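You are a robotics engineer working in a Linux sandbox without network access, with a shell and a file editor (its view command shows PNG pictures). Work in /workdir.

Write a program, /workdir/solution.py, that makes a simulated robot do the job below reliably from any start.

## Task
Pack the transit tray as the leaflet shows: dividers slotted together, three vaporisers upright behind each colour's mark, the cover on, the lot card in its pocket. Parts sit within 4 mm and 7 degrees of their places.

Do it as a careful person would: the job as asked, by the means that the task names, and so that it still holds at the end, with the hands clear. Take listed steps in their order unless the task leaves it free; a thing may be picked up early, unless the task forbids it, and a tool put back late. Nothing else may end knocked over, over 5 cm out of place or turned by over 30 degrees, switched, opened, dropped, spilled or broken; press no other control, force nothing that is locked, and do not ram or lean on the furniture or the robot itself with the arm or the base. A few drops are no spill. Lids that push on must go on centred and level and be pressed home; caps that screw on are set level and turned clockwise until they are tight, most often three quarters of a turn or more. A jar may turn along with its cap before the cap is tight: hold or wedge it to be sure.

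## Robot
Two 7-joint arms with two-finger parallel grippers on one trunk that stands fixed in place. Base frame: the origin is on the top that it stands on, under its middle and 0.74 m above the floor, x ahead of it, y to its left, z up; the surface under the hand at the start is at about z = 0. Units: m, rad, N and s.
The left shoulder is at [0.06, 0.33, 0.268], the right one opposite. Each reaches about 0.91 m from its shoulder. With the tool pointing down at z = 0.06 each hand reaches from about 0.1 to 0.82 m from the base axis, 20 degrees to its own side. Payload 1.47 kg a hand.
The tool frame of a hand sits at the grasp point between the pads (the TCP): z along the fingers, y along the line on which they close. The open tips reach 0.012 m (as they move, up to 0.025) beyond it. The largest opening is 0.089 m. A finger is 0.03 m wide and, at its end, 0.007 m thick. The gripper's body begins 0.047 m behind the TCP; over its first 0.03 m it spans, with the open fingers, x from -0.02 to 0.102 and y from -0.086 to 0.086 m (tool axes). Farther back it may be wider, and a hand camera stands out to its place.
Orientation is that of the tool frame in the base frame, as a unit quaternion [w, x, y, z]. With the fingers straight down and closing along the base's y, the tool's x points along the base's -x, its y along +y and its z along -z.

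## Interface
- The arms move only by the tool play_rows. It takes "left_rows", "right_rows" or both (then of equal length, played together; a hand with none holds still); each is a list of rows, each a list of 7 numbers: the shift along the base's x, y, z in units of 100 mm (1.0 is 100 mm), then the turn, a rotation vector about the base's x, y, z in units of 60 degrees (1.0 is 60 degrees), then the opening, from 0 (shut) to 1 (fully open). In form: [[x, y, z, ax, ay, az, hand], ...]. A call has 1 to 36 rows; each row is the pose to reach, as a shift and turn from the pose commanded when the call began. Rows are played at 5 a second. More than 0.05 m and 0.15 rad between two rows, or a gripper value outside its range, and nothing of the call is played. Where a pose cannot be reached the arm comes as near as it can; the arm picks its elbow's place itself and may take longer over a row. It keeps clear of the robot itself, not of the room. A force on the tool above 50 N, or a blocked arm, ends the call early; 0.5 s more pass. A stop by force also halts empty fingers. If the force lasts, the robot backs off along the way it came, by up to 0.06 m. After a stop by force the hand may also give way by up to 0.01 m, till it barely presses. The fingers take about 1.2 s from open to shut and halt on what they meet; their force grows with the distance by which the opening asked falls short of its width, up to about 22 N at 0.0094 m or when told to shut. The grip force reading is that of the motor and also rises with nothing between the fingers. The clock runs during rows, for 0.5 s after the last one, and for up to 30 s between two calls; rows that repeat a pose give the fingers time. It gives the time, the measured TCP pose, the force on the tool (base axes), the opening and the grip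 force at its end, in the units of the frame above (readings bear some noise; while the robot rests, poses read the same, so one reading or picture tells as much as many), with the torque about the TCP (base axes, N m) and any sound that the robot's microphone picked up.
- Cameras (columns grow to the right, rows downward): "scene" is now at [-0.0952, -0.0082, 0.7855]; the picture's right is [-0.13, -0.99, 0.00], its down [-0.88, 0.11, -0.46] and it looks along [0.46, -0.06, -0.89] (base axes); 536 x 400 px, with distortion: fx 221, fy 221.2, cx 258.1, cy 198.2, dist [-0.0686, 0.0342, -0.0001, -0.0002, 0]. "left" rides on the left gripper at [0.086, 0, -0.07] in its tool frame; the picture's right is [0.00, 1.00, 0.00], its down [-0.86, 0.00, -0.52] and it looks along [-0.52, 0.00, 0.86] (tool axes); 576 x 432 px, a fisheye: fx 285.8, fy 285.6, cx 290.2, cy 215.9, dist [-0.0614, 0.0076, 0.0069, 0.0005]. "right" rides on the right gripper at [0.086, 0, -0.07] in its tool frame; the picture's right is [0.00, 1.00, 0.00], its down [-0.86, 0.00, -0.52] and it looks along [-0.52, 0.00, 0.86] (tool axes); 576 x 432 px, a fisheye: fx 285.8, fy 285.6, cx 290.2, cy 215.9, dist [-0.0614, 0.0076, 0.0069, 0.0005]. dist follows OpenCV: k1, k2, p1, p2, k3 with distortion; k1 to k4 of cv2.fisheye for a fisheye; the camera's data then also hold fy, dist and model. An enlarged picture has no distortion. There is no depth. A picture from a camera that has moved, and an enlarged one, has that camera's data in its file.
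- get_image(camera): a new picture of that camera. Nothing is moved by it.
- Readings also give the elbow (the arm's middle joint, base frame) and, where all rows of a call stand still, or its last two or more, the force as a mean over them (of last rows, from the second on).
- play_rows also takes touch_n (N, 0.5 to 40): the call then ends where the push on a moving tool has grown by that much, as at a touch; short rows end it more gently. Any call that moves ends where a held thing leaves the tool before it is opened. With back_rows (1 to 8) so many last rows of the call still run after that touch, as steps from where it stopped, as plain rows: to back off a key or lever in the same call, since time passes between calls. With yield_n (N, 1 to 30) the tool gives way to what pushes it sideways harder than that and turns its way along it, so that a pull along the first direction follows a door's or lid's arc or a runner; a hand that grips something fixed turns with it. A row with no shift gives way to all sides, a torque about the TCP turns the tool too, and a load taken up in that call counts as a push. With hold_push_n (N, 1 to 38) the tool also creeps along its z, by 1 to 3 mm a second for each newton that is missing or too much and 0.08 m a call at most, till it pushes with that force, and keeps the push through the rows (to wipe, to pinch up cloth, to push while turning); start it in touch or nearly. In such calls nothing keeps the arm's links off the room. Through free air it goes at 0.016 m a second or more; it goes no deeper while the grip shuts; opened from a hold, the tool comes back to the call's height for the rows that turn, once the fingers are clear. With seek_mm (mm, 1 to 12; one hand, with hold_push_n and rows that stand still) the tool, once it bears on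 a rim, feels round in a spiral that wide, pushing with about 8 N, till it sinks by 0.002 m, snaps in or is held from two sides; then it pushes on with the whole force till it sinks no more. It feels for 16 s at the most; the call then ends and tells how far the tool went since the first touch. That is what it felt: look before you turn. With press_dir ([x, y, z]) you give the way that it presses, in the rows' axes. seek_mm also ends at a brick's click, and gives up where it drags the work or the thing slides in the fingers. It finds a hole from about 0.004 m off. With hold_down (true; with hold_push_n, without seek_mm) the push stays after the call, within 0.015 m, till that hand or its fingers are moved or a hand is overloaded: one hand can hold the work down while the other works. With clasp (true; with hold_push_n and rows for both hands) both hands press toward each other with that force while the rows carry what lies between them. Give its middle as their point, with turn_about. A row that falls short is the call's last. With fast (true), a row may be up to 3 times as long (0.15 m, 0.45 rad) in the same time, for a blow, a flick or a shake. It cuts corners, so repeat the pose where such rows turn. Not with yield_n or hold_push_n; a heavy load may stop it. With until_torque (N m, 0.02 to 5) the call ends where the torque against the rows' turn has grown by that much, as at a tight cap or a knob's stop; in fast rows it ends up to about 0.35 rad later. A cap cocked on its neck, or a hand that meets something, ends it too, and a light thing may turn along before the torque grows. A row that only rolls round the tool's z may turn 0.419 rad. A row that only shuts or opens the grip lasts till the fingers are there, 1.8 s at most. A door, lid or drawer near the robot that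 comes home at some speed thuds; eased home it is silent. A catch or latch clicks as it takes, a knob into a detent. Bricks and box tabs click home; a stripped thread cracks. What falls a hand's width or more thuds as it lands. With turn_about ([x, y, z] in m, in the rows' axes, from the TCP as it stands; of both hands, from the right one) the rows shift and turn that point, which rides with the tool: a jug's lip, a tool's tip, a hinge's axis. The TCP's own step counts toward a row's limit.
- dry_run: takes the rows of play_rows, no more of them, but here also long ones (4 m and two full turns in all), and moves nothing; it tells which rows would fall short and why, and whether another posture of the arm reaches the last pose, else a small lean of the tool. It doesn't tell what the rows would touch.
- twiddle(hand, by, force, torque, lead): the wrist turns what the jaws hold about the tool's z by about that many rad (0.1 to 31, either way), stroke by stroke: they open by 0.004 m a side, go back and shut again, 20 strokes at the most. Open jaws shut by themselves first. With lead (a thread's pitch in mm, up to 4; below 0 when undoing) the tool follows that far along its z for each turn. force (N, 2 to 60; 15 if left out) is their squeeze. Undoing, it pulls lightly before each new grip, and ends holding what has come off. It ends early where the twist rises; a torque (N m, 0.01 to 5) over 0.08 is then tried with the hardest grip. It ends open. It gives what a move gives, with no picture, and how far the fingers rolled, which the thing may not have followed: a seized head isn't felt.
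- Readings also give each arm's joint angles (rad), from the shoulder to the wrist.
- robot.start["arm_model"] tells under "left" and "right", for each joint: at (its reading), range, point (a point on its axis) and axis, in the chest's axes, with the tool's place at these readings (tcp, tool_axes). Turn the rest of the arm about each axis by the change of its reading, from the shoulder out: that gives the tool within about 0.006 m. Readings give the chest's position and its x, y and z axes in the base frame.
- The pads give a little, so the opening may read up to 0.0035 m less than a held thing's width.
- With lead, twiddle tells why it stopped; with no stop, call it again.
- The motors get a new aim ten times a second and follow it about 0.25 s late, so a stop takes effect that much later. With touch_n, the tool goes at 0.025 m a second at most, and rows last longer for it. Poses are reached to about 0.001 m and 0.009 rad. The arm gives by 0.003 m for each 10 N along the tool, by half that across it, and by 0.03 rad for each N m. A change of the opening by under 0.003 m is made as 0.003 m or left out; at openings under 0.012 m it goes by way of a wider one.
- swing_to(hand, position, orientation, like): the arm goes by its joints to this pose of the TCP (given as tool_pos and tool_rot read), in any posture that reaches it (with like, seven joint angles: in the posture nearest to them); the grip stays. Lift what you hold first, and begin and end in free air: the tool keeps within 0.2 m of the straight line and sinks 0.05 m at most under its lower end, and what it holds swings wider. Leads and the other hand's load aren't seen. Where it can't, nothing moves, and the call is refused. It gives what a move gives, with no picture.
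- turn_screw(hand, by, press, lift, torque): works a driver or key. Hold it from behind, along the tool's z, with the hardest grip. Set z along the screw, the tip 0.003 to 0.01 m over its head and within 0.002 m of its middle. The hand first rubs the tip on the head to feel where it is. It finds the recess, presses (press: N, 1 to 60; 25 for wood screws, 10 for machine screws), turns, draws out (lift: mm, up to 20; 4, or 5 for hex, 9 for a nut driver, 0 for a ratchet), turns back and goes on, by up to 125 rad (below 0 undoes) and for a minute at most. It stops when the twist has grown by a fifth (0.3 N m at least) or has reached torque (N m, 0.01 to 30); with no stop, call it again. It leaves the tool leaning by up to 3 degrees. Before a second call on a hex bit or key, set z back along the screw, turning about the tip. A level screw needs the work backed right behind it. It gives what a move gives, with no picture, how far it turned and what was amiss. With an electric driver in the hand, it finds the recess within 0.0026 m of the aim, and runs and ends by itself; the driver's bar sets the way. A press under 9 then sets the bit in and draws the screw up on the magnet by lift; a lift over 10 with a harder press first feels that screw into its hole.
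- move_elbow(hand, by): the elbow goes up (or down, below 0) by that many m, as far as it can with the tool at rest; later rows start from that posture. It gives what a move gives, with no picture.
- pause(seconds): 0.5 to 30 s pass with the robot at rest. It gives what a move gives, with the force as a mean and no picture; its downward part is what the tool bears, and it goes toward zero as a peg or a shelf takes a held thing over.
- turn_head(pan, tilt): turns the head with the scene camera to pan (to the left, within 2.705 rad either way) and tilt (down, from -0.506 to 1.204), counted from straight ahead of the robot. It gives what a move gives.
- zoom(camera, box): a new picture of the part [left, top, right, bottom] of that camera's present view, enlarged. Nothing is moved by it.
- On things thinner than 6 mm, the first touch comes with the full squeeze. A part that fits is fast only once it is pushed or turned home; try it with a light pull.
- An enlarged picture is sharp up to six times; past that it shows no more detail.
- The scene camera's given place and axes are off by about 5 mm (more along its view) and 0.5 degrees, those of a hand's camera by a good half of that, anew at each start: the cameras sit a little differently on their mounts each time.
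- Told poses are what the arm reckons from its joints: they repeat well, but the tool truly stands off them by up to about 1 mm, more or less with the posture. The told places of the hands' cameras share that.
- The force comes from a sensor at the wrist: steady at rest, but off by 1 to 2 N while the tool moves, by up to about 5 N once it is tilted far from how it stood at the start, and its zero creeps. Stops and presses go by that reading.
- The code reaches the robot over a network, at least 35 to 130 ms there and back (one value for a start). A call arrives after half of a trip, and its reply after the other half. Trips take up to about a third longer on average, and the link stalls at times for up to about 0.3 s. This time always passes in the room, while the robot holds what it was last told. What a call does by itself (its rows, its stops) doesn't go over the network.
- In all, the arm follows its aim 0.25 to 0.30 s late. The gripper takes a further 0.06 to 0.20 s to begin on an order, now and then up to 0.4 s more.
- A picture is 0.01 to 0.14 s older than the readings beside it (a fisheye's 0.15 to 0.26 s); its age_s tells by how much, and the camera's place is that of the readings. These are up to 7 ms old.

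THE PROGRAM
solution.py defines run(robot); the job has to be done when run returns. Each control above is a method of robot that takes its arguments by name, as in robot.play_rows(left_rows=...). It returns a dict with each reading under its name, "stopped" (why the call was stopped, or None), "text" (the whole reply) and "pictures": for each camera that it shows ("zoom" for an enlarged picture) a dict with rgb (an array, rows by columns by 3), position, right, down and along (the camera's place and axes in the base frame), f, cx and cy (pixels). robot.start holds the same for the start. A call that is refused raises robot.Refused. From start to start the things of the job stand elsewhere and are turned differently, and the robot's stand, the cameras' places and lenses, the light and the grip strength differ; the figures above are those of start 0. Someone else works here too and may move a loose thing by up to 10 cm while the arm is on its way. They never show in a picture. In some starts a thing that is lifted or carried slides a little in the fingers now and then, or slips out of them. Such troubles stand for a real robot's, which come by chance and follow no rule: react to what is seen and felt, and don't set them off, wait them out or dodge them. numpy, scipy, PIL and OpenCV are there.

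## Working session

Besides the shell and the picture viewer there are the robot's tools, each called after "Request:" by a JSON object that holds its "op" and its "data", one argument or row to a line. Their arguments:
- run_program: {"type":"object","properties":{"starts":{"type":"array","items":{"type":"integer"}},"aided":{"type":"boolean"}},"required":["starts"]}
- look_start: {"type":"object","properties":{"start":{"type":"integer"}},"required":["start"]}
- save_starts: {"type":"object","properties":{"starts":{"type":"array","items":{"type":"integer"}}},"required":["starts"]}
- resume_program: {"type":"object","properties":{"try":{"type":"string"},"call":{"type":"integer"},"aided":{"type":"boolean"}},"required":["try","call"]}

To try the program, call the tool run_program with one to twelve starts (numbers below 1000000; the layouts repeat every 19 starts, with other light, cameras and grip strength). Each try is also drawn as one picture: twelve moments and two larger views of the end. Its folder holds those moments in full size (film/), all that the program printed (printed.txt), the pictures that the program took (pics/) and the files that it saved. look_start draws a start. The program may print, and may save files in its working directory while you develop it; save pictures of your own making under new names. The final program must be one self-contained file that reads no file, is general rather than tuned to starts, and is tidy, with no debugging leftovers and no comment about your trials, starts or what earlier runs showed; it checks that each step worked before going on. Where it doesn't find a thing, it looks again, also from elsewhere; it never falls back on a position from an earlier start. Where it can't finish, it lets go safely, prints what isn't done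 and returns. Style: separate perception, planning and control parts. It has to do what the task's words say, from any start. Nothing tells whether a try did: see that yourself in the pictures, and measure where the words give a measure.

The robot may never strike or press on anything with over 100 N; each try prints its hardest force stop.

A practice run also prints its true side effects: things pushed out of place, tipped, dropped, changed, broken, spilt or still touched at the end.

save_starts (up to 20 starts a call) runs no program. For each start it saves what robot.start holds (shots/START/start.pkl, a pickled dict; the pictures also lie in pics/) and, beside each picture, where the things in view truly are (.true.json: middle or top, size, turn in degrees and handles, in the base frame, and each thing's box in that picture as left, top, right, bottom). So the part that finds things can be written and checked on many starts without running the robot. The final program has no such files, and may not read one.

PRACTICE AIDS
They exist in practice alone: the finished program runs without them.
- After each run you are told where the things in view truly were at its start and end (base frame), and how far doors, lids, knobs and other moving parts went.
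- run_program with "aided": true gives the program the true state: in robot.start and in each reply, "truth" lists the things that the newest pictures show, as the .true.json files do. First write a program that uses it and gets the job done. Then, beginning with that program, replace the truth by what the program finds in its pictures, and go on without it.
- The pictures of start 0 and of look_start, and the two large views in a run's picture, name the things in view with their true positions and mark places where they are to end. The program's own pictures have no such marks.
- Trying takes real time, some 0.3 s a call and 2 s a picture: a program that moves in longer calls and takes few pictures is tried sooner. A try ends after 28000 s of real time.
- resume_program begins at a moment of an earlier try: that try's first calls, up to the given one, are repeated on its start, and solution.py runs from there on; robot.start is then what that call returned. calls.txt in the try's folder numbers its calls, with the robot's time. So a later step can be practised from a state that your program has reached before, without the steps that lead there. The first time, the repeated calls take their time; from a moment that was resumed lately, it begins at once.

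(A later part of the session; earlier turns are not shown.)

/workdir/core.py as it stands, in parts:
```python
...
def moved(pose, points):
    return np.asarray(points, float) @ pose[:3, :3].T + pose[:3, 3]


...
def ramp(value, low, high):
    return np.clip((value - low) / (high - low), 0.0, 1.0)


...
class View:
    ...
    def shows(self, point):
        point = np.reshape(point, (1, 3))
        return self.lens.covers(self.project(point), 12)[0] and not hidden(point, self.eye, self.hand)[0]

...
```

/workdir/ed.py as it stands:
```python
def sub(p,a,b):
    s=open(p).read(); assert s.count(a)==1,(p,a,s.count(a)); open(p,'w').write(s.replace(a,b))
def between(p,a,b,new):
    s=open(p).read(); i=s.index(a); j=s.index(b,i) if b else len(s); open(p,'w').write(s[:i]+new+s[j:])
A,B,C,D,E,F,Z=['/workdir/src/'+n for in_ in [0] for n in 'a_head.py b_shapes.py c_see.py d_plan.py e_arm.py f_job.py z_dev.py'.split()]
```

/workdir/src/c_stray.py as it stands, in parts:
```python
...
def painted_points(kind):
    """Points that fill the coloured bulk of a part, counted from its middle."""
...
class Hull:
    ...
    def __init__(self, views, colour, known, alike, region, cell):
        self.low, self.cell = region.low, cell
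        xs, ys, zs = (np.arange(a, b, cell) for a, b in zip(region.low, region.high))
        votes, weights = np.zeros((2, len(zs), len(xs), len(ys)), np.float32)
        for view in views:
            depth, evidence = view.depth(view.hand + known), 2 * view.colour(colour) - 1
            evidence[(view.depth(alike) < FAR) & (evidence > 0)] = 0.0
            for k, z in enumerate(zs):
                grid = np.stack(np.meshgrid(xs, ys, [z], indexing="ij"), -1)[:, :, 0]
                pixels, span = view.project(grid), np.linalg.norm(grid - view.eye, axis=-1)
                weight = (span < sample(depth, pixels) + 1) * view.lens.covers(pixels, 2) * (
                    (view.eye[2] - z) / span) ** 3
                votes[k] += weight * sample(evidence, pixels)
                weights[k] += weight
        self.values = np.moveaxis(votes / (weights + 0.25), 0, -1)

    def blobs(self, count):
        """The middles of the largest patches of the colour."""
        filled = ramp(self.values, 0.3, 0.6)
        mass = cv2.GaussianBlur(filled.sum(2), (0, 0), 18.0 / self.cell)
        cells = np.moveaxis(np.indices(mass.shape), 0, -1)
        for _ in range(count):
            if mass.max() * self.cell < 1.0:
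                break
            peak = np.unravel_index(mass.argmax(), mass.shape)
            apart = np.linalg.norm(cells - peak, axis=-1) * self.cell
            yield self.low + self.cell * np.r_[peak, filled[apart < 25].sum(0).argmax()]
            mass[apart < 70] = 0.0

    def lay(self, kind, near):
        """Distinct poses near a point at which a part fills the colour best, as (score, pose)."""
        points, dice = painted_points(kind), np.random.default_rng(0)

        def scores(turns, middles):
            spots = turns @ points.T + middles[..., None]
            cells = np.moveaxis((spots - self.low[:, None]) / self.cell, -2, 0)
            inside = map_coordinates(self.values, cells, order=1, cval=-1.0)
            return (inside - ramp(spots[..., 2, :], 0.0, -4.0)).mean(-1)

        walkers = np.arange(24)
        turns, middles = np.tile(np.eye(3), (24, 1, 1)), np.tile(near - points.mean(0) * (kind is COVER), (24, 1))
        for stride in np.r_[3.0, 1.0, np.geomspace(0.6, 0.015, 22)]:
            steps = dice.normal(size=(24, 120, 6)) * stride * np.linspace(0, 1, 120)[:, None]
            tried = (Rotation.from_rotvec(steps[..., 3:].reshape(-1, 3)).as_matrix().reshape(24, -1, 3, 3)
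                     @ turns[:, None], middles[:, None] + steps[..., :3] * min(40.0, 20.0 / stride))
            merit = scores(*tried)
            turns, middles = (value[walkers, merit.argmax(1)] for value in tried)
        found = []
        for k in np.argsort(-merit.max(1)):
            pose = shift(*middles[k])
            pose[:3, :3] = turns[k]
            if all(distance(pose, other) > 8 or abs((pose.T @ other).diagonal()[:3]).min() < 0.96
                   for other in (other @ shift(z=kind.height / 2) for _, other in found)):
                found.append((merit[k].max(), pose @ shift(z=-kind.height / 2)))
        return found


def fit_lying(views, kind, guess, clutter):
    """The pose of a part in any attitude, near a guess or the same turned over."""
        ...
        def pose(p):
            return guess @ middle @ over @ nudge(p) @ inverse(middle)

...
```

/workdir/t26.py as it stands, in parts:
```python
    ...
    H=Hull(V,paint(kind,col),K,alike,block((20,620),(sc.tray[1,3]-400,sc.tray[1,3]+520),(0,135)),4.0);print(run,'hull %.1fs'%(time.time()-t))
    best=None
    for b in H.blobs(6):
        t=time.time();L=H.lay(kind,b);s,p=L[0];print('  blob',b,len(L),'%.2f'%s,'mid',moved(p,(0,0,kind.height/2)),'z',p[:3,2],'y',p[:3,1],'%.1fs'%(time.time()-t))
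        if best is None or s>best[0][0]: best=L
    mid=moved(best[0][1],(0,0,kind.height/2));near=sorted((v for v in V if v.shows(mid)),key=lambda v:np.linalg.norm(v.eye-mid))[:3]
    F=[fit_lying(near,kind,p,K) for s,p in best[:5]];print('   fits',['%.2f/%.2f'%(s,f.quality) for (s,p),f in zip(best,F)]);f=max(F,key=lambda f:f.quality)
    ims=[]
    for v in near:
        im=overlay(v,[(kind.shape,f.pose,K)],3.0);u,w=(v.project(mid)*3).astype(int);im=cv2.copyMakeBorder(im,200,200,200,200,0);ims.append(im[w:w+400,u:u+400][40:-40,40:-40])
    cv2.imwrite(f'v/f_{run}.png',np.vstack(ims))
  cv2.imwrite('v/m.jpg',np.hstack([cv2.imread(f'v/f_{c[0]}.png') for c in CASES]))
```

View /workdir/v/m.jpg

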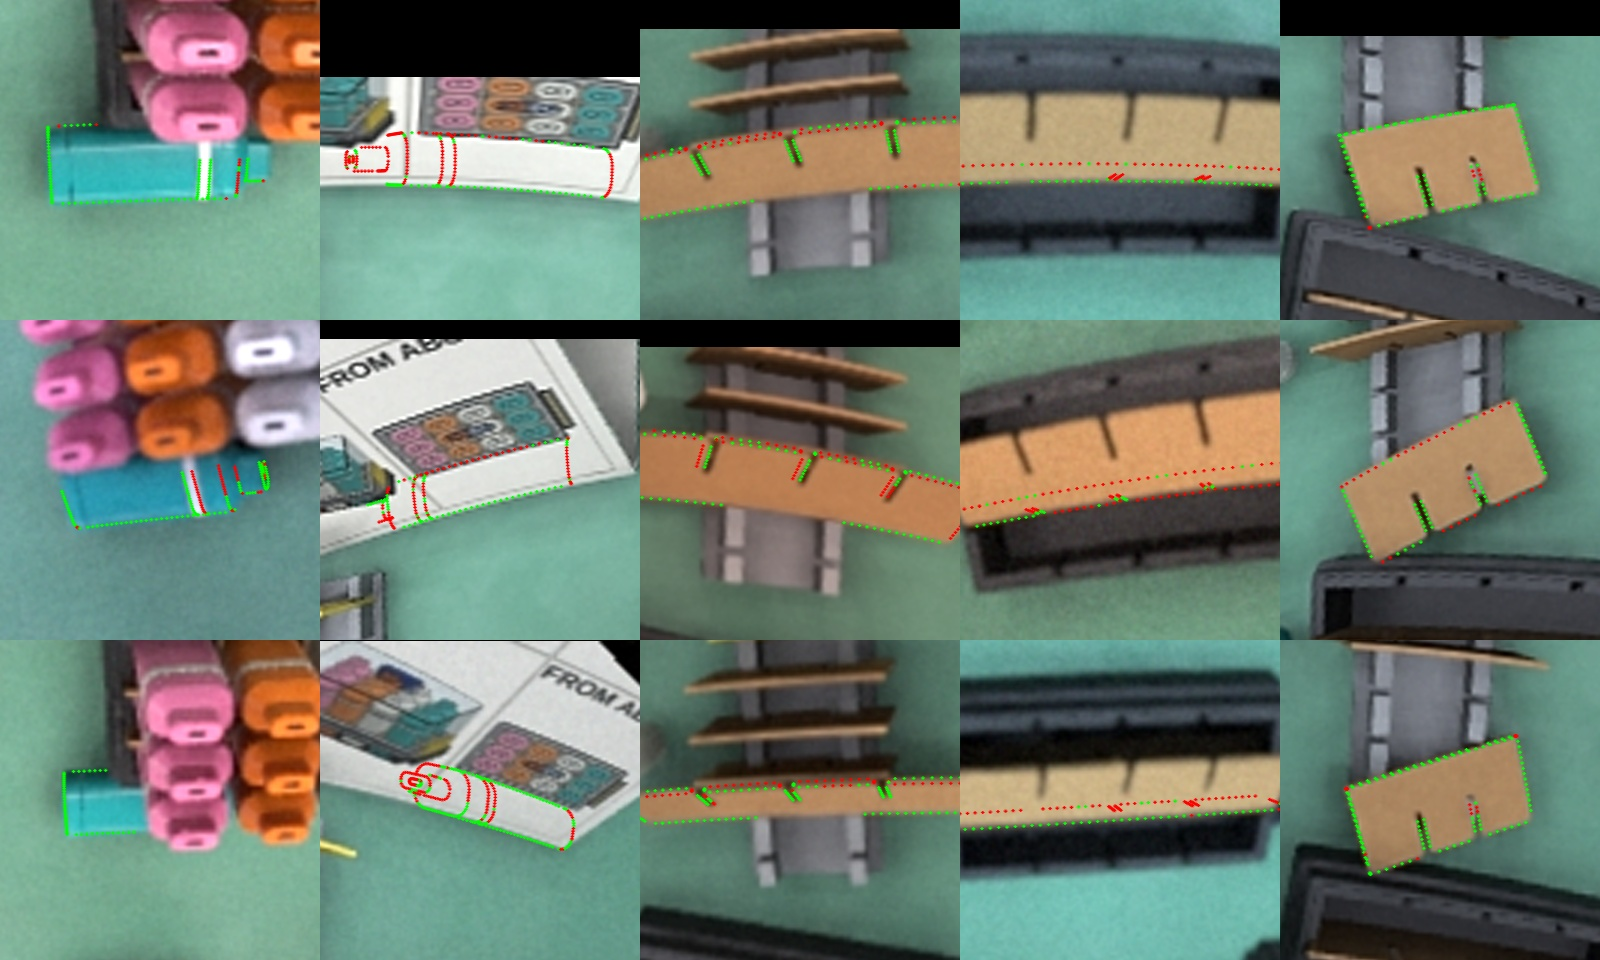

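```bash
cd /workdir && cat > e8.py <<'E'
from ed import *
S='/workdir/src/c_stray.py'
between(S,'    def blobs(','    def lay(','''    def blobs(self, count):
        """The middles of patches of the colour that are about as large as a part."""
        filled = ramp(self.values, 0.25, 0.55)
        near, wide = (cv2.GaussianBlur(filled.max(2), (0, 0), size / self.cell, borderType=cv2.BORDER_REPLICATE)
                      for size in (14.0, 45.0))
        mass, cells = near - 1.3 * wide, np.moveaxis(np.indices(near.shape), 0, -1)
        for _ in range(count):
            if mass.max() < 0.06:
                break
            peak = np.unravel_index(mass.argmax(), mass.shape)
            apart = np.linalg.norm(cells - peak, axis=-1) * self.cell
            yield self.low + self.cell * np.r_[peak, filled[apart < 25].sum(0).argmax()]
            mass[apart < 60] = 0.0

''')
sub(S,"        self.low, self.cell = region.low, cell\n","        self.low, self.cell, self.eyes = region.low, cell, np.array([view.eye for view in views])\n")
sub(S,'''        points, dice = painted_points(kind), np.random.default_rng(0)
''','''        points, dice = painted_points(kind), np.random.default_rng(0)
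        sights = (self.eyes - near) / np.linalg.norm(self.eyes - near, axis=1, keepdims=True)
        faces = 1.0 / (np.ptp(points, axis=0) + 3.0)
''')
sub(S,'''            return (inside - ramp(spots[..., 2, :], 0.0, -4.0)).mean(-1)
''','''            shown = np.average(abs(sights @ turns) @ faces, -1, sights[:, 2] ** 3) / faces.max()
            return (inside - ramp(spots[..., 2, :], 0.0, -4.0)).mean(-1) * np.sqrt(shown)
''')
s=open('t26.py').read()
i=s.index("    best=None");j=s.index("    ims=[]")
s=s[:i]+'''    best=None
    for b in H.blobs(10):
        t=time.time();L=H.lay(kind,b);s,p=L[0]
        if s<0.25: print('  blob',b,'%.2f'%s);continue
        mid=moved(p,(0,0,kind.height/2));near=sorted((v for v in V if v.shows(mid)),key=lambda v:np.linalg.norm(v.eye-mid))[:3]
        F=[fit_lying(near,kind,p,K) for s,p in L[:4]];f=max(F,key=lambda f:f.quality)
        print('  blob',b,'%.2f'%s,'mid',moved(f.pose,(0,0,kind.height/2)),'z',f.pose[:3,2],['%.2f/%.2f'%(s,f.quality) for (s,p),f in zip(L,F)],'%.1fs'%(time.time()-t))
        if best is None or f.quality>best[0].quality: best=f,near,mid
    f,near,mid=best
'''+s[j:]
open('t26.py','w').write(s)
E
python3 e8.py; python3 t26.py
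```

```text
015_start38 hull 2.6s
  blob [208.   23.9  24. ] 0.68 mid [204.52  -1.5   13.95] z [ 0.06 -1.    0.02] ['0.68/0.83', '0.54/0.40', '0.51/0.76', '0.49/0.38'] 1.3s
  blob [208.  -36.1  20. ] 0.68 mid [204.57  -1.51  14.  ] z [ 0.06 -1.    0.02] ['0.68/0.82', '0.67/0.81', '0.55/0.48', '0.52/0.38'] 1.4s
016_start75 hull 2.8s
  blob [ 128.   -319.56   56.  ] 0.70 mid [ 123.05 -313.15   68.66] z [ 0.05  0.09 -0.99] ['0.70/0.23', '0.69/0.25', '0.68/0.25', '0.67/0.19'] 1.2s
  blob [432.    28.44  16.  ] 0.90 mid [429.63  45.4   15.3 ] z [0.09 0.99 0.04] ['0.90/0.58', '0.89/0.54', '0.78/0.47', '0.78/0.50'] 1.3s
  blob [132.   300.44  76.  ] 0.74 mid [130.6  305.12  78.98] z [ 0.01  0.34 -0.94] ['0.74/0.19', '0.72/0.18', '0.68/0.15', '0.64/0.21'] 1.3s
  blob [ 572.   -419.56   96.  ] 0.23
  blob [340.   424.44 124.  ] -0.08
  blob [  60.   -275.56   24.  ] 0.71 mid [ 123.88 -312.54   79.43] z [-0.02  0.06 -1.  ] ['0.71/0.22', '0.70/0.21', '0.68/0.24', '0.57/0.24'] 1.2s
  blob [520.   416.44 124.  ] 0.44 mid [482.33 412.58 114.25] z [-0.99 -0.06  0.16] ['0.44/0.39', '0.35/0.35', '0.21/0.26', '0.21/0.21'] 0.9s
  blob [432.    88.44  12.  ] 0.90 mid [429.64  45.4   15.28] z [0.09 1.   0.04] ['0.90/0.54', '0.90/0.58', '0.78/0.47', '0.78/0.50'] 1.2s
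  blob [ 532.   -491.56  128.  ] 0.21
  blob [  68.   -387.56   28.  ] 0.70 mid [ 124.24 -311.53   73.59] z [-0.06  0.23 -0.97] ['0.70/0.23', '0.68/0.22', '0.68/0.24', '0.66/0.20'] 1.3s
010_start20 hull 2.7s
  blob [ 308.   -447.48   68.  ] 0.02
  blob [ 368.   -123.48   16.  ] 0.41 mid [368.82 -67.22  34.78] z [0.58 0.01 0.82] ['0.41/0.61', '0.39/0.64', '0.35/0.50', '0.31/0.30'] 1.2s
  blob [368.   -11.48  16.  ] 0.42 mid [368.79 -67.13  34.39] z [0.58 0.   0.81] ['0.42/0.61', '0.38/0.64', '0.35/0.35', '0.33/0.33'] 1.2s
  blob [216.   100.52  84.  ] -0.05
  blob [ 516.   -183.48   64.  ] 0.00
  blob [152.   172.52  80.  ] -0.12
  blob [452.   -67.48  56.  ] -0.00
  blob [436.    96.52  32.  ] 0.12
  blob [524.   -87.48  64.  ] -0.13
  blob [516.   116.52  48.  ] -0.18
010_start26 hull 2.7s
  blob [264.    14.78  40.  ] 0.49 mid [257.84 -42.58  22.84] z [ 0.23  0.01 -0.97] ['0.49/0.64', '0.46/0.44', '0.41/0.27', '0.41/0.52'] 1.1s
  blob [ 272.   -101.22   36.  ] 0.50 mid [256.96 -42.9   22.65] z [ 0.19  0.   -0.98] ['0.50/0.64', '0.49/0.63', '0.47/0.62', '0.46/0.52'] 1.2s
  blob [ 360.   -441.22   68.  ] -0.22
  blob [288.   -41.22  68.  ] 0.50 mid [274.92 -39.3   52.39] z [0.92 0.06 0.39] ['0.50/0.63', '0.49/0.63', '0.43/0.27', '0.41/0.50'] 1.2s
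  blob [ 568.   -113.22   64.  ] 0.00
  blob [136.   158.78  36.  ] -0.09
  blob [ 568.   -221.22   60.  ] 0.00
  blob [480.    70.78  36.  ] -0.03
  blob [492.   -29.22  56.  ] -0.02
  blob [256.   114.78  28.  ] 0.24
010_start36 hull 2.6s
  blob [ 380.   -290.28   20.  ] 0.74 mid [ 375.68 -278.6    22.28] z [0.95 0.32 0.05] ['0.74/0.81', '0.51/0.81', '0.42/0.20'] 0.9s
  blob [ 364.   -634.28   68.  ] 0.32 mid [ 364.14 -628.49   43.41] z [-0.37  0.56  0.74] ['0.32/0.42', '0.30/0.41', '0.27/0.52', '0.25/0.62'] 1.0s
  blob [ 572.   -398.28   56.  ] 0.07
  blob [ 580.   -294.28   68.  ] 0.14
  blob [ 308.   -698.28   44.  ] 0.31 mid [ 359.2  -630.19   41.39] z [-0.3   0.57  0.77] ['0.31/0.55', '0.22/0.67', '0.21/0.39', '0.18/0.32'] 1.0s
  blob [ 536.   -698.28  112.  ] 0.00
  blob [ 116.   -222.28   80.  ] 0.00
  blob [420.   -10.28  72.  ] 0.10
  blob [ 356.   -234.28   28.  ] 0.74 mid [ 375.68 -278.6    22.27] z [0.95 0.32 0.05] ['0.74/0.81', '0.52/0.80', '0.40/0.20', '0.39/0.21'] 1.0s
  blob [248.   -62.28  76.  ] 0.03
```

View /workdir/v/m.jpg

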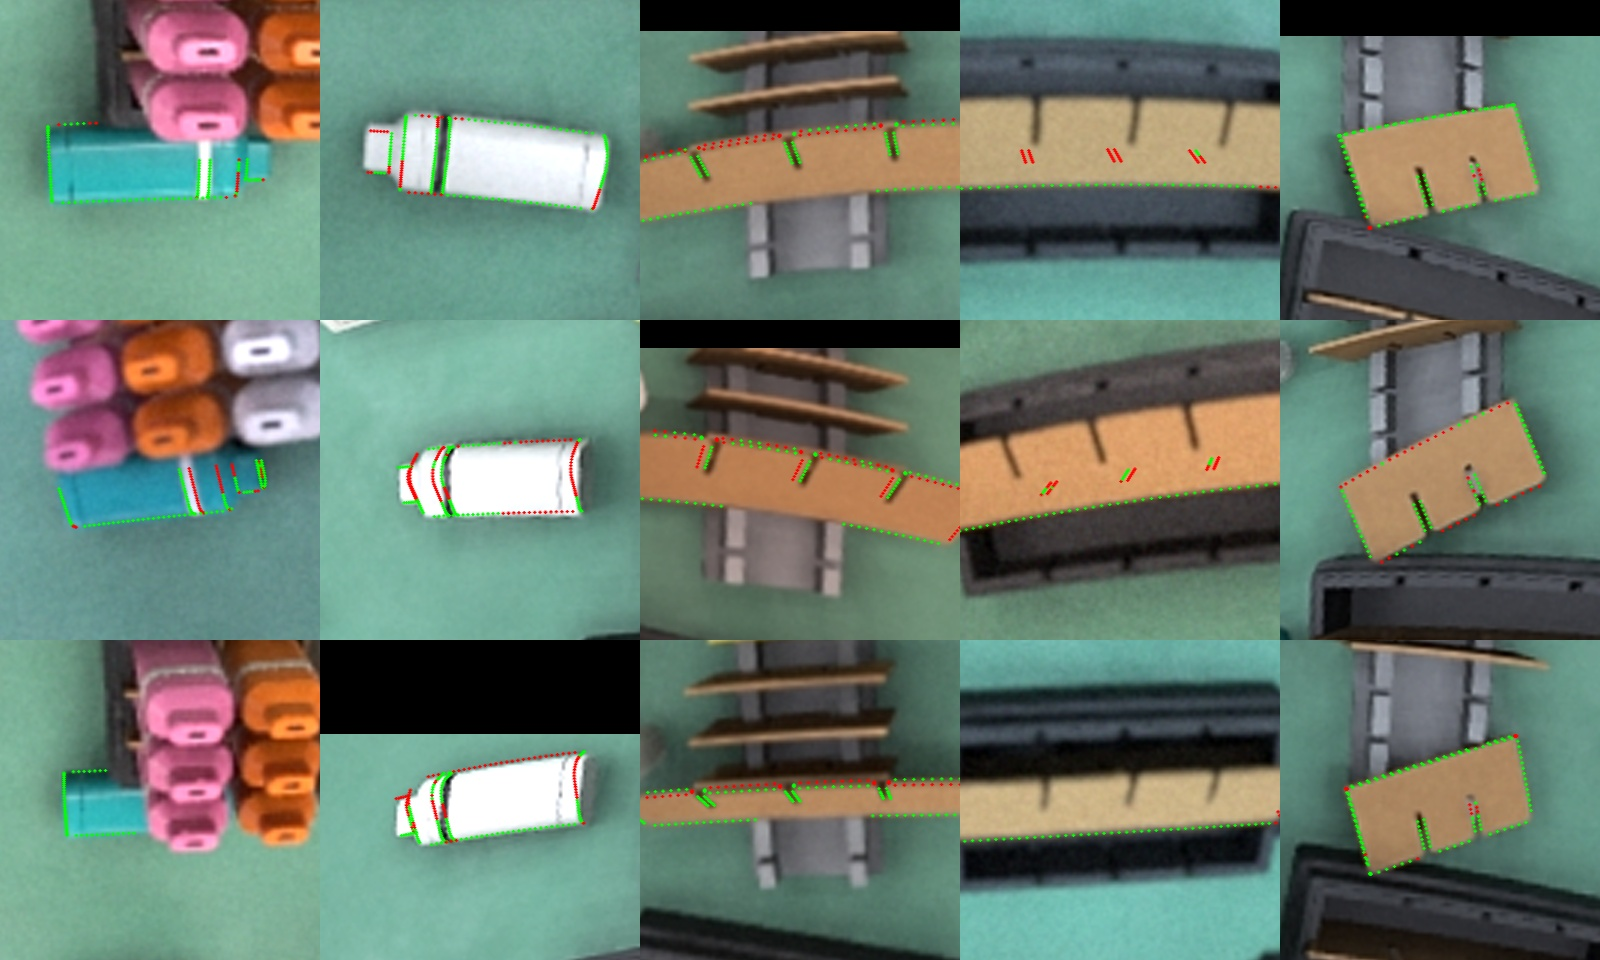

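```bash
cd /workdir && wc -l src/*.py && cat src/a_head.py src/b_shapes.py
```

```text
  133 src/a_head.py
  247 src/b_shapes.py
  465 src/c_see.py
  106 src/c_stray.py
  300 src/d_plan.py
  149 src/e_arm.py
  351 src/f_job.py
  127 src/z_dev.py
 1878 total
"""Packs the transit tray: dividers, vaporisers, cover and lot card.

Lengths are in millimetres and angles in radians; poses are 4 x 4 matrices in
the robot's base frame. The frame of a part sits in the middle of its
underside, with x along its long side and z up. The frame of the tray has x
towards the card pocket; its colour marks are on the -y wall.
"""
import itertools
from collections import namedtuple
from dataclasses import dataclass

import cv2
import numpy as np
from scipy.ndimage import map_coordinates
from scipy.optimize import least_squares
from scipy.spatial.transform import Rotation


# =============================================================================
# Geometry
# =============================================================================

def shift(x=0.0, y=0.0, z=0.0):
    pose = np.eye(4)
    pose[:3, 3] = x, y, z
    return pose


def turn(x=0.0, y=0.0, z=0.0):
    """The pose that turns by a rotation vector."""
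    pose = np.eye(4)
    pose[:3, :3] = cv2.Rodrigues(np.array([x, y, z], float))[0]
    return pose


def nudge(twist):
    """The pose for a shift (three numbers) and a rotation vector (three more)."""
    return shift(*twist[:3]) @ turn(*twist[3:])


def on_table(x, y, yaw, z=0.0):
    return shift(x, y, z) @ turn(z=yaw)


def inverse(pose):
    return np.linalg.inv(pose)


def moved(pose, points):
    return np.asarray(points, float) @ pose[:3, :3].T + pose[:3, 3]


def heading(pose):
    return np.arctan2(pose[1, 0], pose[0, 0])


def wrap(angle):
    return (angle + np.pi) % (2 * np.pi) - np.pi


def rotation_between(start, end):
    """The rotation vector, in base axes, that turns one pose into another."""
    return Rotation.from_matrix(end[:3, :3] @ start[:3, :3].T).as_rotvec()


def distance(a, b):
    return np.linalg.norm(a[:3, 3] - b[:3, 3])


def ramp(value, low, high):
    return np.clip((value - low) / (high - low), 0.0, 1.0)


def around(reach, step):
    """Evenly spaced values from -reach to reach."""
    return np.arange(-int(reach / step), int(reach / step) + 1) * step


class Box(namedtuple("Box", "pose low high")):
    """A solid block between two corners in the frame of a pose."""

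    def at(self, pose):
        return Box(pose @ self.pose, self.low, self.high)

    def lattice(self, count=2):
        axes = [np.linspace(a, b, count) for a, b in zip(self.low, self.high)]
        return moved(self.pose, list(itertools.product(*axes)))

    def gap(self, points):
        """The distance of each point from the block, negative inside it."""
        local = moved(inverse(self.pose), points)
        beyond = np.maximum(self.low - local, local - self.high)
        return np.linalg.norm(np.maximum(beyond, 0), axis=1) + np.minimum(beyond.max(1), 0)

    def entry(self, eye, points):
        """How far along the way from the eye to each point the block begins; inf off its side."""
        back = inverse(self.pose)
        start = moved(back, eye)
        ray = moved(back, points) - start
        ray[ray == 0] = 1e-9
        first, second = (self.low - start) / ray, (self.high - start) / ray
        enter, leave = np.minimum(first, second).max(1), np.maximum(first, second).min(1)
        return np.where((enter < leave) & (leave > 0), enter, np.inf)


def block(x, y, z):
    """A Box from three ranges; a single number stands for a range about zero."""
    ranges = np.array([(-r, r) if np.isscalar(r) else r for r in (x, y, z)], float)
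    return Box(np.eye(4), ranges[:, 0], ranges[:, 1])


def hidden(points, eye, boxes):
    out = np.zeros(len(points), bool)
    for box in boxes:
        out |= box.entry(eye, points) < 1
    return out


def separation(some, others):
    """The least gap between two sets of blocks, negative where they overlap."""
    def measures(boxes):
        return (np.array([moved(b.pose, (b.low + b.high) / 2) for b in boxes]),
                np.array([b.pose[:3, :3].T for b in boxes]), np.array([(b.high - b.low) / 2 for b in boxes]))

    if not some or not others:
        return np.inf
    (p, u, a), (q, v, b) = measures(some), measures(others)
    u, v = np.broadcast_arrays(u[:, None], v[None])
    crossed = np.cross(u[:, :, :, None], v[:, :, None]).reshape(len(p), len(q), 9, 3)
    ways = np.concatenate([u, v, crossed / np.maximum(np.linalg.norm(crossed, axis=-1), 1e-3)[..., None]], 2)
    gaps = (abs(ways @ (p[:, None] - q[None])[..., None]) - abs(ways @ u.swapaxes(2, 3)) @ a[:, None, :, None]
            - abs(ways @ v.swapaxes(2, 3)) @ b[None, :, :, None])[..., 0]
    return np.where(np.linalg.norm(ways, axis=-1) > 0.99, gaps, -np.inf).max(2).min()
# =============================================================================
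# The things of the job and the hand
# =============================================================================

PITCH_X, PITCH_Y = 42.6, 28.6           # of the tray's cells
FLOOR, LEDGE, RIM = 3.5, 23.4, 37.8     # heights of the tray
GROOVE_TOP = 35.0                       # where the grooves' mouths narrow to their width
POCKET_X, POCKET_TOP = 103.5, 21.6
RACK_FLOOR, RACK_PITCH = 3.9, 24.0
COLOURS = ("pink", "orange", "white", "teal")

FINGERTIP = 24.7                        # beyond the TCP, at narrow openings
FULL_OPENING = 88.8
POINT_DOWN = turn(x=np.pi)              # tool z down, hand camera towards +x
CAMERA_MOUNT = shift(86.0, 0.0, -70.0) @ turn(y=-0.5439) @ turn(z=np.pi / 2)


class Shape:
    """The edges of a rigid thing as sample points, and the blocks that fill it."""

    def __init__(self):
        self.points, self.tangents, self.facing = (np.zeros((0, 3)) for _ in range(3))
        self.columns, self.solids = [], []

    def add(self, points, tangents, facing):
        self.points = np.vstack([self.points, points])
        self.tangents = np.vstack([self.tangents, np.broadcast_to(tangents, points.shape)])
        self.facing = np.vstack([self.facing, np.broadcast_to(facing, points.shape)])

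    def line(self, start, end, step=4.0, facing=(0, 0, 0)):
        """A straight edge; with facing, it shows only from that side."""
        start, span = np.array(start, float), np.subtract(end, start)
        count = max(1, round(np.linalg.norm(span) / step))
        self.add(start + np.outer((np.arange(count) + 0.5) / count, span),
                 span / np.linalg.norm(span), facing)

    def frame(self, x, y, z, corner, step=4.0):
        """The four straight sides of a level rectangle."""
        (x0, x1), (y0, y1) = x, y
        for side in (y0, y1):
            self.line((x0 + corner, side, z), (x1 - corner, side, z), step)
        for side in (x0, x1):
            self.line((side, y0 + corner, z), (side, y1 - corner, z), step / 2)

    def ring(self, a, b, radius, z, slope, step=1.5):
        """A level rounded rectangle under a face whose normal rises by slope."""
        points, normals = rounded_outline(a, b, radius, step)
        self.add(np.c_[points, np.full(len(points), z)],
                 np.c_[-normals[:, 1], normals[:, 0], np.zeros(len(points))],
                 np.c_[normals * np.cos(slope), np.full(len(points), np.sin(slope))])

    def column(self, a, b, radius, z0, z1, step=2.0):
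        """An upright rounded prism, whose outline depends on where it is seen from."""
        self.columns.append((rounded_outline(a, b, radius, 0.3)[0], np.arange(z0, z1, step)))

    def seen_from(self, eye):
        """The edge points that show from a place in the thing's frame, with tangents."""
        shows = ((eye - self.points) * self.facing).sum(1) >= 0
        points, tangents = [self.points[shows]], [self.tangents[shows]]
        for outline, heights in self.columns:
            ray = outline - eye[:2]
            bearing = np.arctan2(ray[:, 0] * eye[1] - ray[:, 1] * eye[0], -ray @ eye[:2])
            if np.ptp(bearing) < 2.0:
                for limb in outline[[bearing.argmin(), bearing.argmax()]]:
                    points.append(np.c_[np.tile(limb, (len(heights), 1)), heights])
                    tangents.append(np.tile([0.0, 0.0, 1.0], (len(heights), 1)))
        points, tangents = np.vstack(points), np.vstack(tangents)
        ray = eye - points
        ray /= np.linalg.norm(ray, axis=1, keepdims=True)
        shows = ~hidden(points + 0.3 * ray, eye, self.solids) & (abs((ray * tangents).sum(1)) < 0.97)
        return points[shows], tangents[shows]


def rounded_outline(a, b, radius, step):
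    """Points round a rounded rectangle and their outward normals."""
    points, normals = [], []
    for quarter, (sx, sy) in enumerate([(1, 1), (-1, 1), (-1, -1), (1, -1)]):
        centre = np.array([sx * (a - radius), sy * (b - radius)])
        count = max(1, round(radius * np.pi / 2 / step))
        for angle in (quarter + (np.arange(count) + 0.5) / count) * np.pi / 2:
            normals.append(np.array([np.cos(angle), np.sin(angle)]))
            points.append(centre + radius * normals[-1])
        angle = (quarter + 1) * np.pi / 2
        normal = np.array([np.cos(angle), np.sin(angle)])
        length = 2 * ((a, b)[quarter % 2] - radius)
        count = round(length / step)
        for along in (np.arange(count) + 0.5) * length / max(count, 1):
            normals.append(normal)
            points.append(centre + radius * normal + along * np.array([-normal[1], normal[0]]))
    return np.array(points), np.array(normals)


def between_notches(half_length, notches, half_width):
    """The stretches of an edge that its notches leave."""
    ends = [-half_length] + [n + s * half_width for n in notches for s in (-1, 1)] + [half_length]
    return list(zip(ends[::2], ends[1::2]))


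def tray_shape(dividers=()):
    """The tray, with the crests of the dividers in it, each given as a kind and a pose."""
    shape = Shape()
    for (kind, seat), side in itertools.product(dividers, (-1, 1)):
        for a, b in between_notches(kind.half[0], (-PITCH_X, 0.0, PITCH_X) if kind is LONG else (), 4.0):
            shape.line(*moved(seat, [(end, side * kind.half[1], kind.height + 0.1) for end in (a, b)]),
                       6.0 if kind is LONG else 3.0)
    x, y = 83.9, 41.6
    grooves_x, grooves_y = (-PITCH_X, 0.0, PITCH_X), (-PITCH_Y / 2, PITCH_Y / 2)
    for side in (-1, 1):
        for z in (RIM, FLOOR):
            for a, b in between_notches(x - 1.5, grooves_x, 5.0):
                shape.line((a, side * y, z), (b, side * y, z), 6.0)
            for a, b in between_notches(y - 1.5, grooves_y, 5.0):
                shape.line((side * x, a, z), (side * x, b, z), 3.0)
        for edge in (-1.7, 1.7):
            for groove in grooves_x:
                shape.line((groove + edge, side * y, 8), (groove + edge, side * y, 34), 6.0)
            for groove in grooves_y:
                shape.line((side * x, groove + edge, 8), (side * x, groove + edge, 34), 6.0)
        for out, z, outside in ((7.0, RIM, 1), (8.1, RIM - 1.1, -1)):      # the rim's chamfer
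            shape.line((-x, side * (y + out), z), (x, side * (y + out), z), 6.0, (0, side * outside, 0))
            shape.line((side * (x + out), -y, z), (side * (x + out), y, z), 3.0, (side * outside, 0, 0))
    for z in (0.0, LEDGE):
        shape.frame((-96.5, 96.5), (-54.2, 54.2), z, 6.0)
    for side in (-1, 1):
        shape.line((98, side * 36.2, POCKET_TOP), (108, side * 36.2, POCKET_TOP), 2.0)
    shape.line((110.8, -33, POCKET_TOP), (110.8, 33, POCKET_TOP), 2.0)
    shape.line((110.5, -33, 0), (110.5, 33, 0), 2.0)
    for side in (-1, 1):
        shape.solids += [
            block(sorted((side * (x + 0.3), side * 91.0)), 48.7, (-5, RIM - 0.3)),
            block(91.0, sorted((side * (y + 0.3), side * 48.7)), (-5, RIM - 0.3)),
            block(sorted((side * (x + 0.3), side * 96.2)), 53.9, (-5, LEDGE - 0.3)),
            block(96.2, sorted((side * (y + 0.3), side * 53.9)), (-5, LEDGE - 0.3))]
    shape.solids += [block(90.0, 50.0, (-5, FLOOR - 0.3)),
                     block((96.0, 110.2), 35.8, (-5, POCKET_TOP - 0.3))]
    return shape


def plate_shape(length, thickness, height, slots=(), slots_up=True):
    shape = Shape()
    x, y = length / 2, thickness / 2
    upper, lower = (slots, ()) if slots_up else ((), slots)
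    for side in (-1, 1):
        for a, b in between_notches(x - 1.0, upper, 4.0):
            shape.line((a, side * y, height), (b, side * y, height), 4.0)
        for a, b in between_notches(x - 2.0, lower, 4.0):
            shape.line((a, side * y, 0), (b, side * y, 0), 4.0, facing=(0, side, 0))
        shape.line((side * x, -0.7, height), (side * x, 0.7, height), 0.14)
        shape.line((side * x, -0.7, 0), (side * x, 0.7, 0), 0.2, facing=(side, 0, 0))
        for slot in upper:
            shape.line((slot + side * 3.2, -0.6, height), (slot + side * 3.2, 0.6, height), 0.3)
        for face in (-y, y):
            shape.line((side * x, face, 4), (side * x, face, height - 1), 3.0)
            for slot in slots:
                z0, z1 = (26, height - 3) if slots_up else (3, 20)
                shape.line((slot + side * 1.7, face, z0), (slot + side * 1.7, face, z1), 2.5, facing=(0, face, 0))
    shape.solids = [block(x - 0.1, y - 0.1, (0.1, height - 0.1))]
    return shape


def vaporiser_shape():
    shape = Shape()
    up = np.pi / 2
    shape.ring(4.05, 1.45, 1.44, 109.3, up, 0.6)        # the slot in the mouthpiece
    shape.ring(10.0, 4.0, 3.5, 109.3, up)
    shape.ring(11.3, 5.3, 5.0, 96.9, 0.0)
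    shape.ring(18.6, 11.8, 9.0, 91.2, 0.8)
    for z in (71.7, 77.0):                              # the band
        shape.ring(19.0, 12.0, 9.0, z, 0.0)
    shape.ring(19.0, 12.0, 9.0, 0.8, 0.0)
    shape.column(19.0, 12.0, 9.0, 6.0, 90.0, 3.0)
    shape.column(11.3, 5.3, 5.0, 99.0, 107.5, 1.5)
    shape.solids = [block(18.6, 5.0, (0.5, 90.5)), block(12.0, 11.6, (0.5, 90.5)),
                    block(16.1, 9.1, (0.5, 90.5)), block(9.5, 3.8, (90, 109.0))]
    return shape


def load_shape():
    """The mouthpieces of a full tray, which show through the cover when the tray does not."""
    shape, one = Shape(), Shape()
    one.ring(4.05, 1.45, 1.44, FLOOR + 109.3, np.pi / 2, 1.0)
    for column, row in itertools.product((-1.5, -0.5, 0.5, 1.5), (-1, 0, 1)):
        shape.add(one.points + (column * PITCH_X, row * PITCH_Y, 0), one.tangents, one.facing)
    return shape


def cover_shape():
    shape = Shape()
    shape.frame((-95.5, 95.5), (-53.2, 53.2), 95.7, 5.0)
    for side in (-1, 1):
        shape.line((-90, side * 53.2, 0), (90, side * 53.2, 0), facing=(0, side, 0))
        shape.line((side * 95.5, -48, 0), (side * 95.5, 48, 0), facing=(side, 0, 0))
    shape.ring(28.0, 8.0, 6.2, 119.2, np.pi / 2, 3.0)   # the handle
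    shape.ring(28.0, 8.0, 6.2, 99.0, 0.0, 3.0)
    shape.column(28.0, 8.0, 6.2, 101.0, 117.0)
    shape.solids = [block(26.0, 6.0, (99.0, 119.0))]
    return shape


# half: half the size along x and y; grip_z: the height of the fingertips on
# the part; width: its thickness there.
Kind = namedtuple("Kind", "name shape half height grip_z width")
LONG = Kind("long divider", plate_shape(175.8, 2.6, 46.0, (-PITCH_X, 0.0, PITCH_X)),
            (87.9, 1.3), 46.0, 20.0, 2.6)
SHORT = Kind("short divider", plate_shape(91.2, 2.6, 46.0, (-PITCH_Y / 2, PITCH_Y / 2), False),
             (45.6, 1.3), 46.0, 29.0, 2.6)
CARD = Kind("lot card", plate_shape(60.0, 2.4, 52.0), (30.0, 1.2), 52.0, 45.0, 2.4)
VAPORISER = Kind("vaporiser", vaporiser_shape(), (19.0, 12.0), 109.3, 99.0, 10.6)
COVER = Kind("cover", cover_shape(), (95.5, 53.2), 119.2, 103.0, 16.0)
TRAY, LOAD = tray_shape(), load_shape()
TRAY_BLOCK = block((-97, 111), 55, (0, 50))
RACK_BLOCK = block(27, (-15, 135), (0, 20))
BENCH = block(2000, 2000, (-100, 0))
RACK_ORDER = (LONG, LONG, SHORT, SHORT, SHORT, CARD)


def slot(rack, index):
    return rack @ shift(0, index * RACK_PITCH, RACK_FLOOR)


def bulk(kind, margin=0.0):
    """Blocks that enclose a part."""
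    x, y = kind.half[0] + margin, kind.half[1] + margin
    if kind is VAPORISER:
        return [block(x, y, (0, 94.0 + margin)), block(11.3 + margin, 5.3 + margin, (90, 109.3 + margin))]
    if kind is COVER:
        return [block(x, y, (0, 99.0 + margin)), block(28 + margin, 8 + margin, (90, 119.2 + margin))]
    return [block(x, y, (0, kind.height))]


def hand_blocks(opening):
    """Blocks that enclose the fingers, their links and the palm, in the tool frame."""
    gap = opening / 2
    tip = FINGERTIP - max(0.0, opening - 45.0) * 0.29
    blocks = [block(24.0, 52.0, (-77, -46))]
    for side in (-1, 1):
        blocks += [block(16.5, sorted((side * gap, side * (gap + 7))), (tip - 43, tip + 0.7)),
                   block(11.0, sorted((side * gap, side * (gap + 13.5))), (tip - 43, tip - 7)),
                   block(11.0, sorted((side * (gap - 1), side * (gap + 20))), (-50, tip - 41)),
                   block(11.0, sorted((side * gap, side * (gap + 50))), (-75, tip - 52))]
    return blocks


WRIST_BLOCKS = [block(40.0, 54.0, (-210, -77)), block((68, 112), 20.0, (-110, -62)),
                block((-59, -30), 22.0, (-123, -78))]
```

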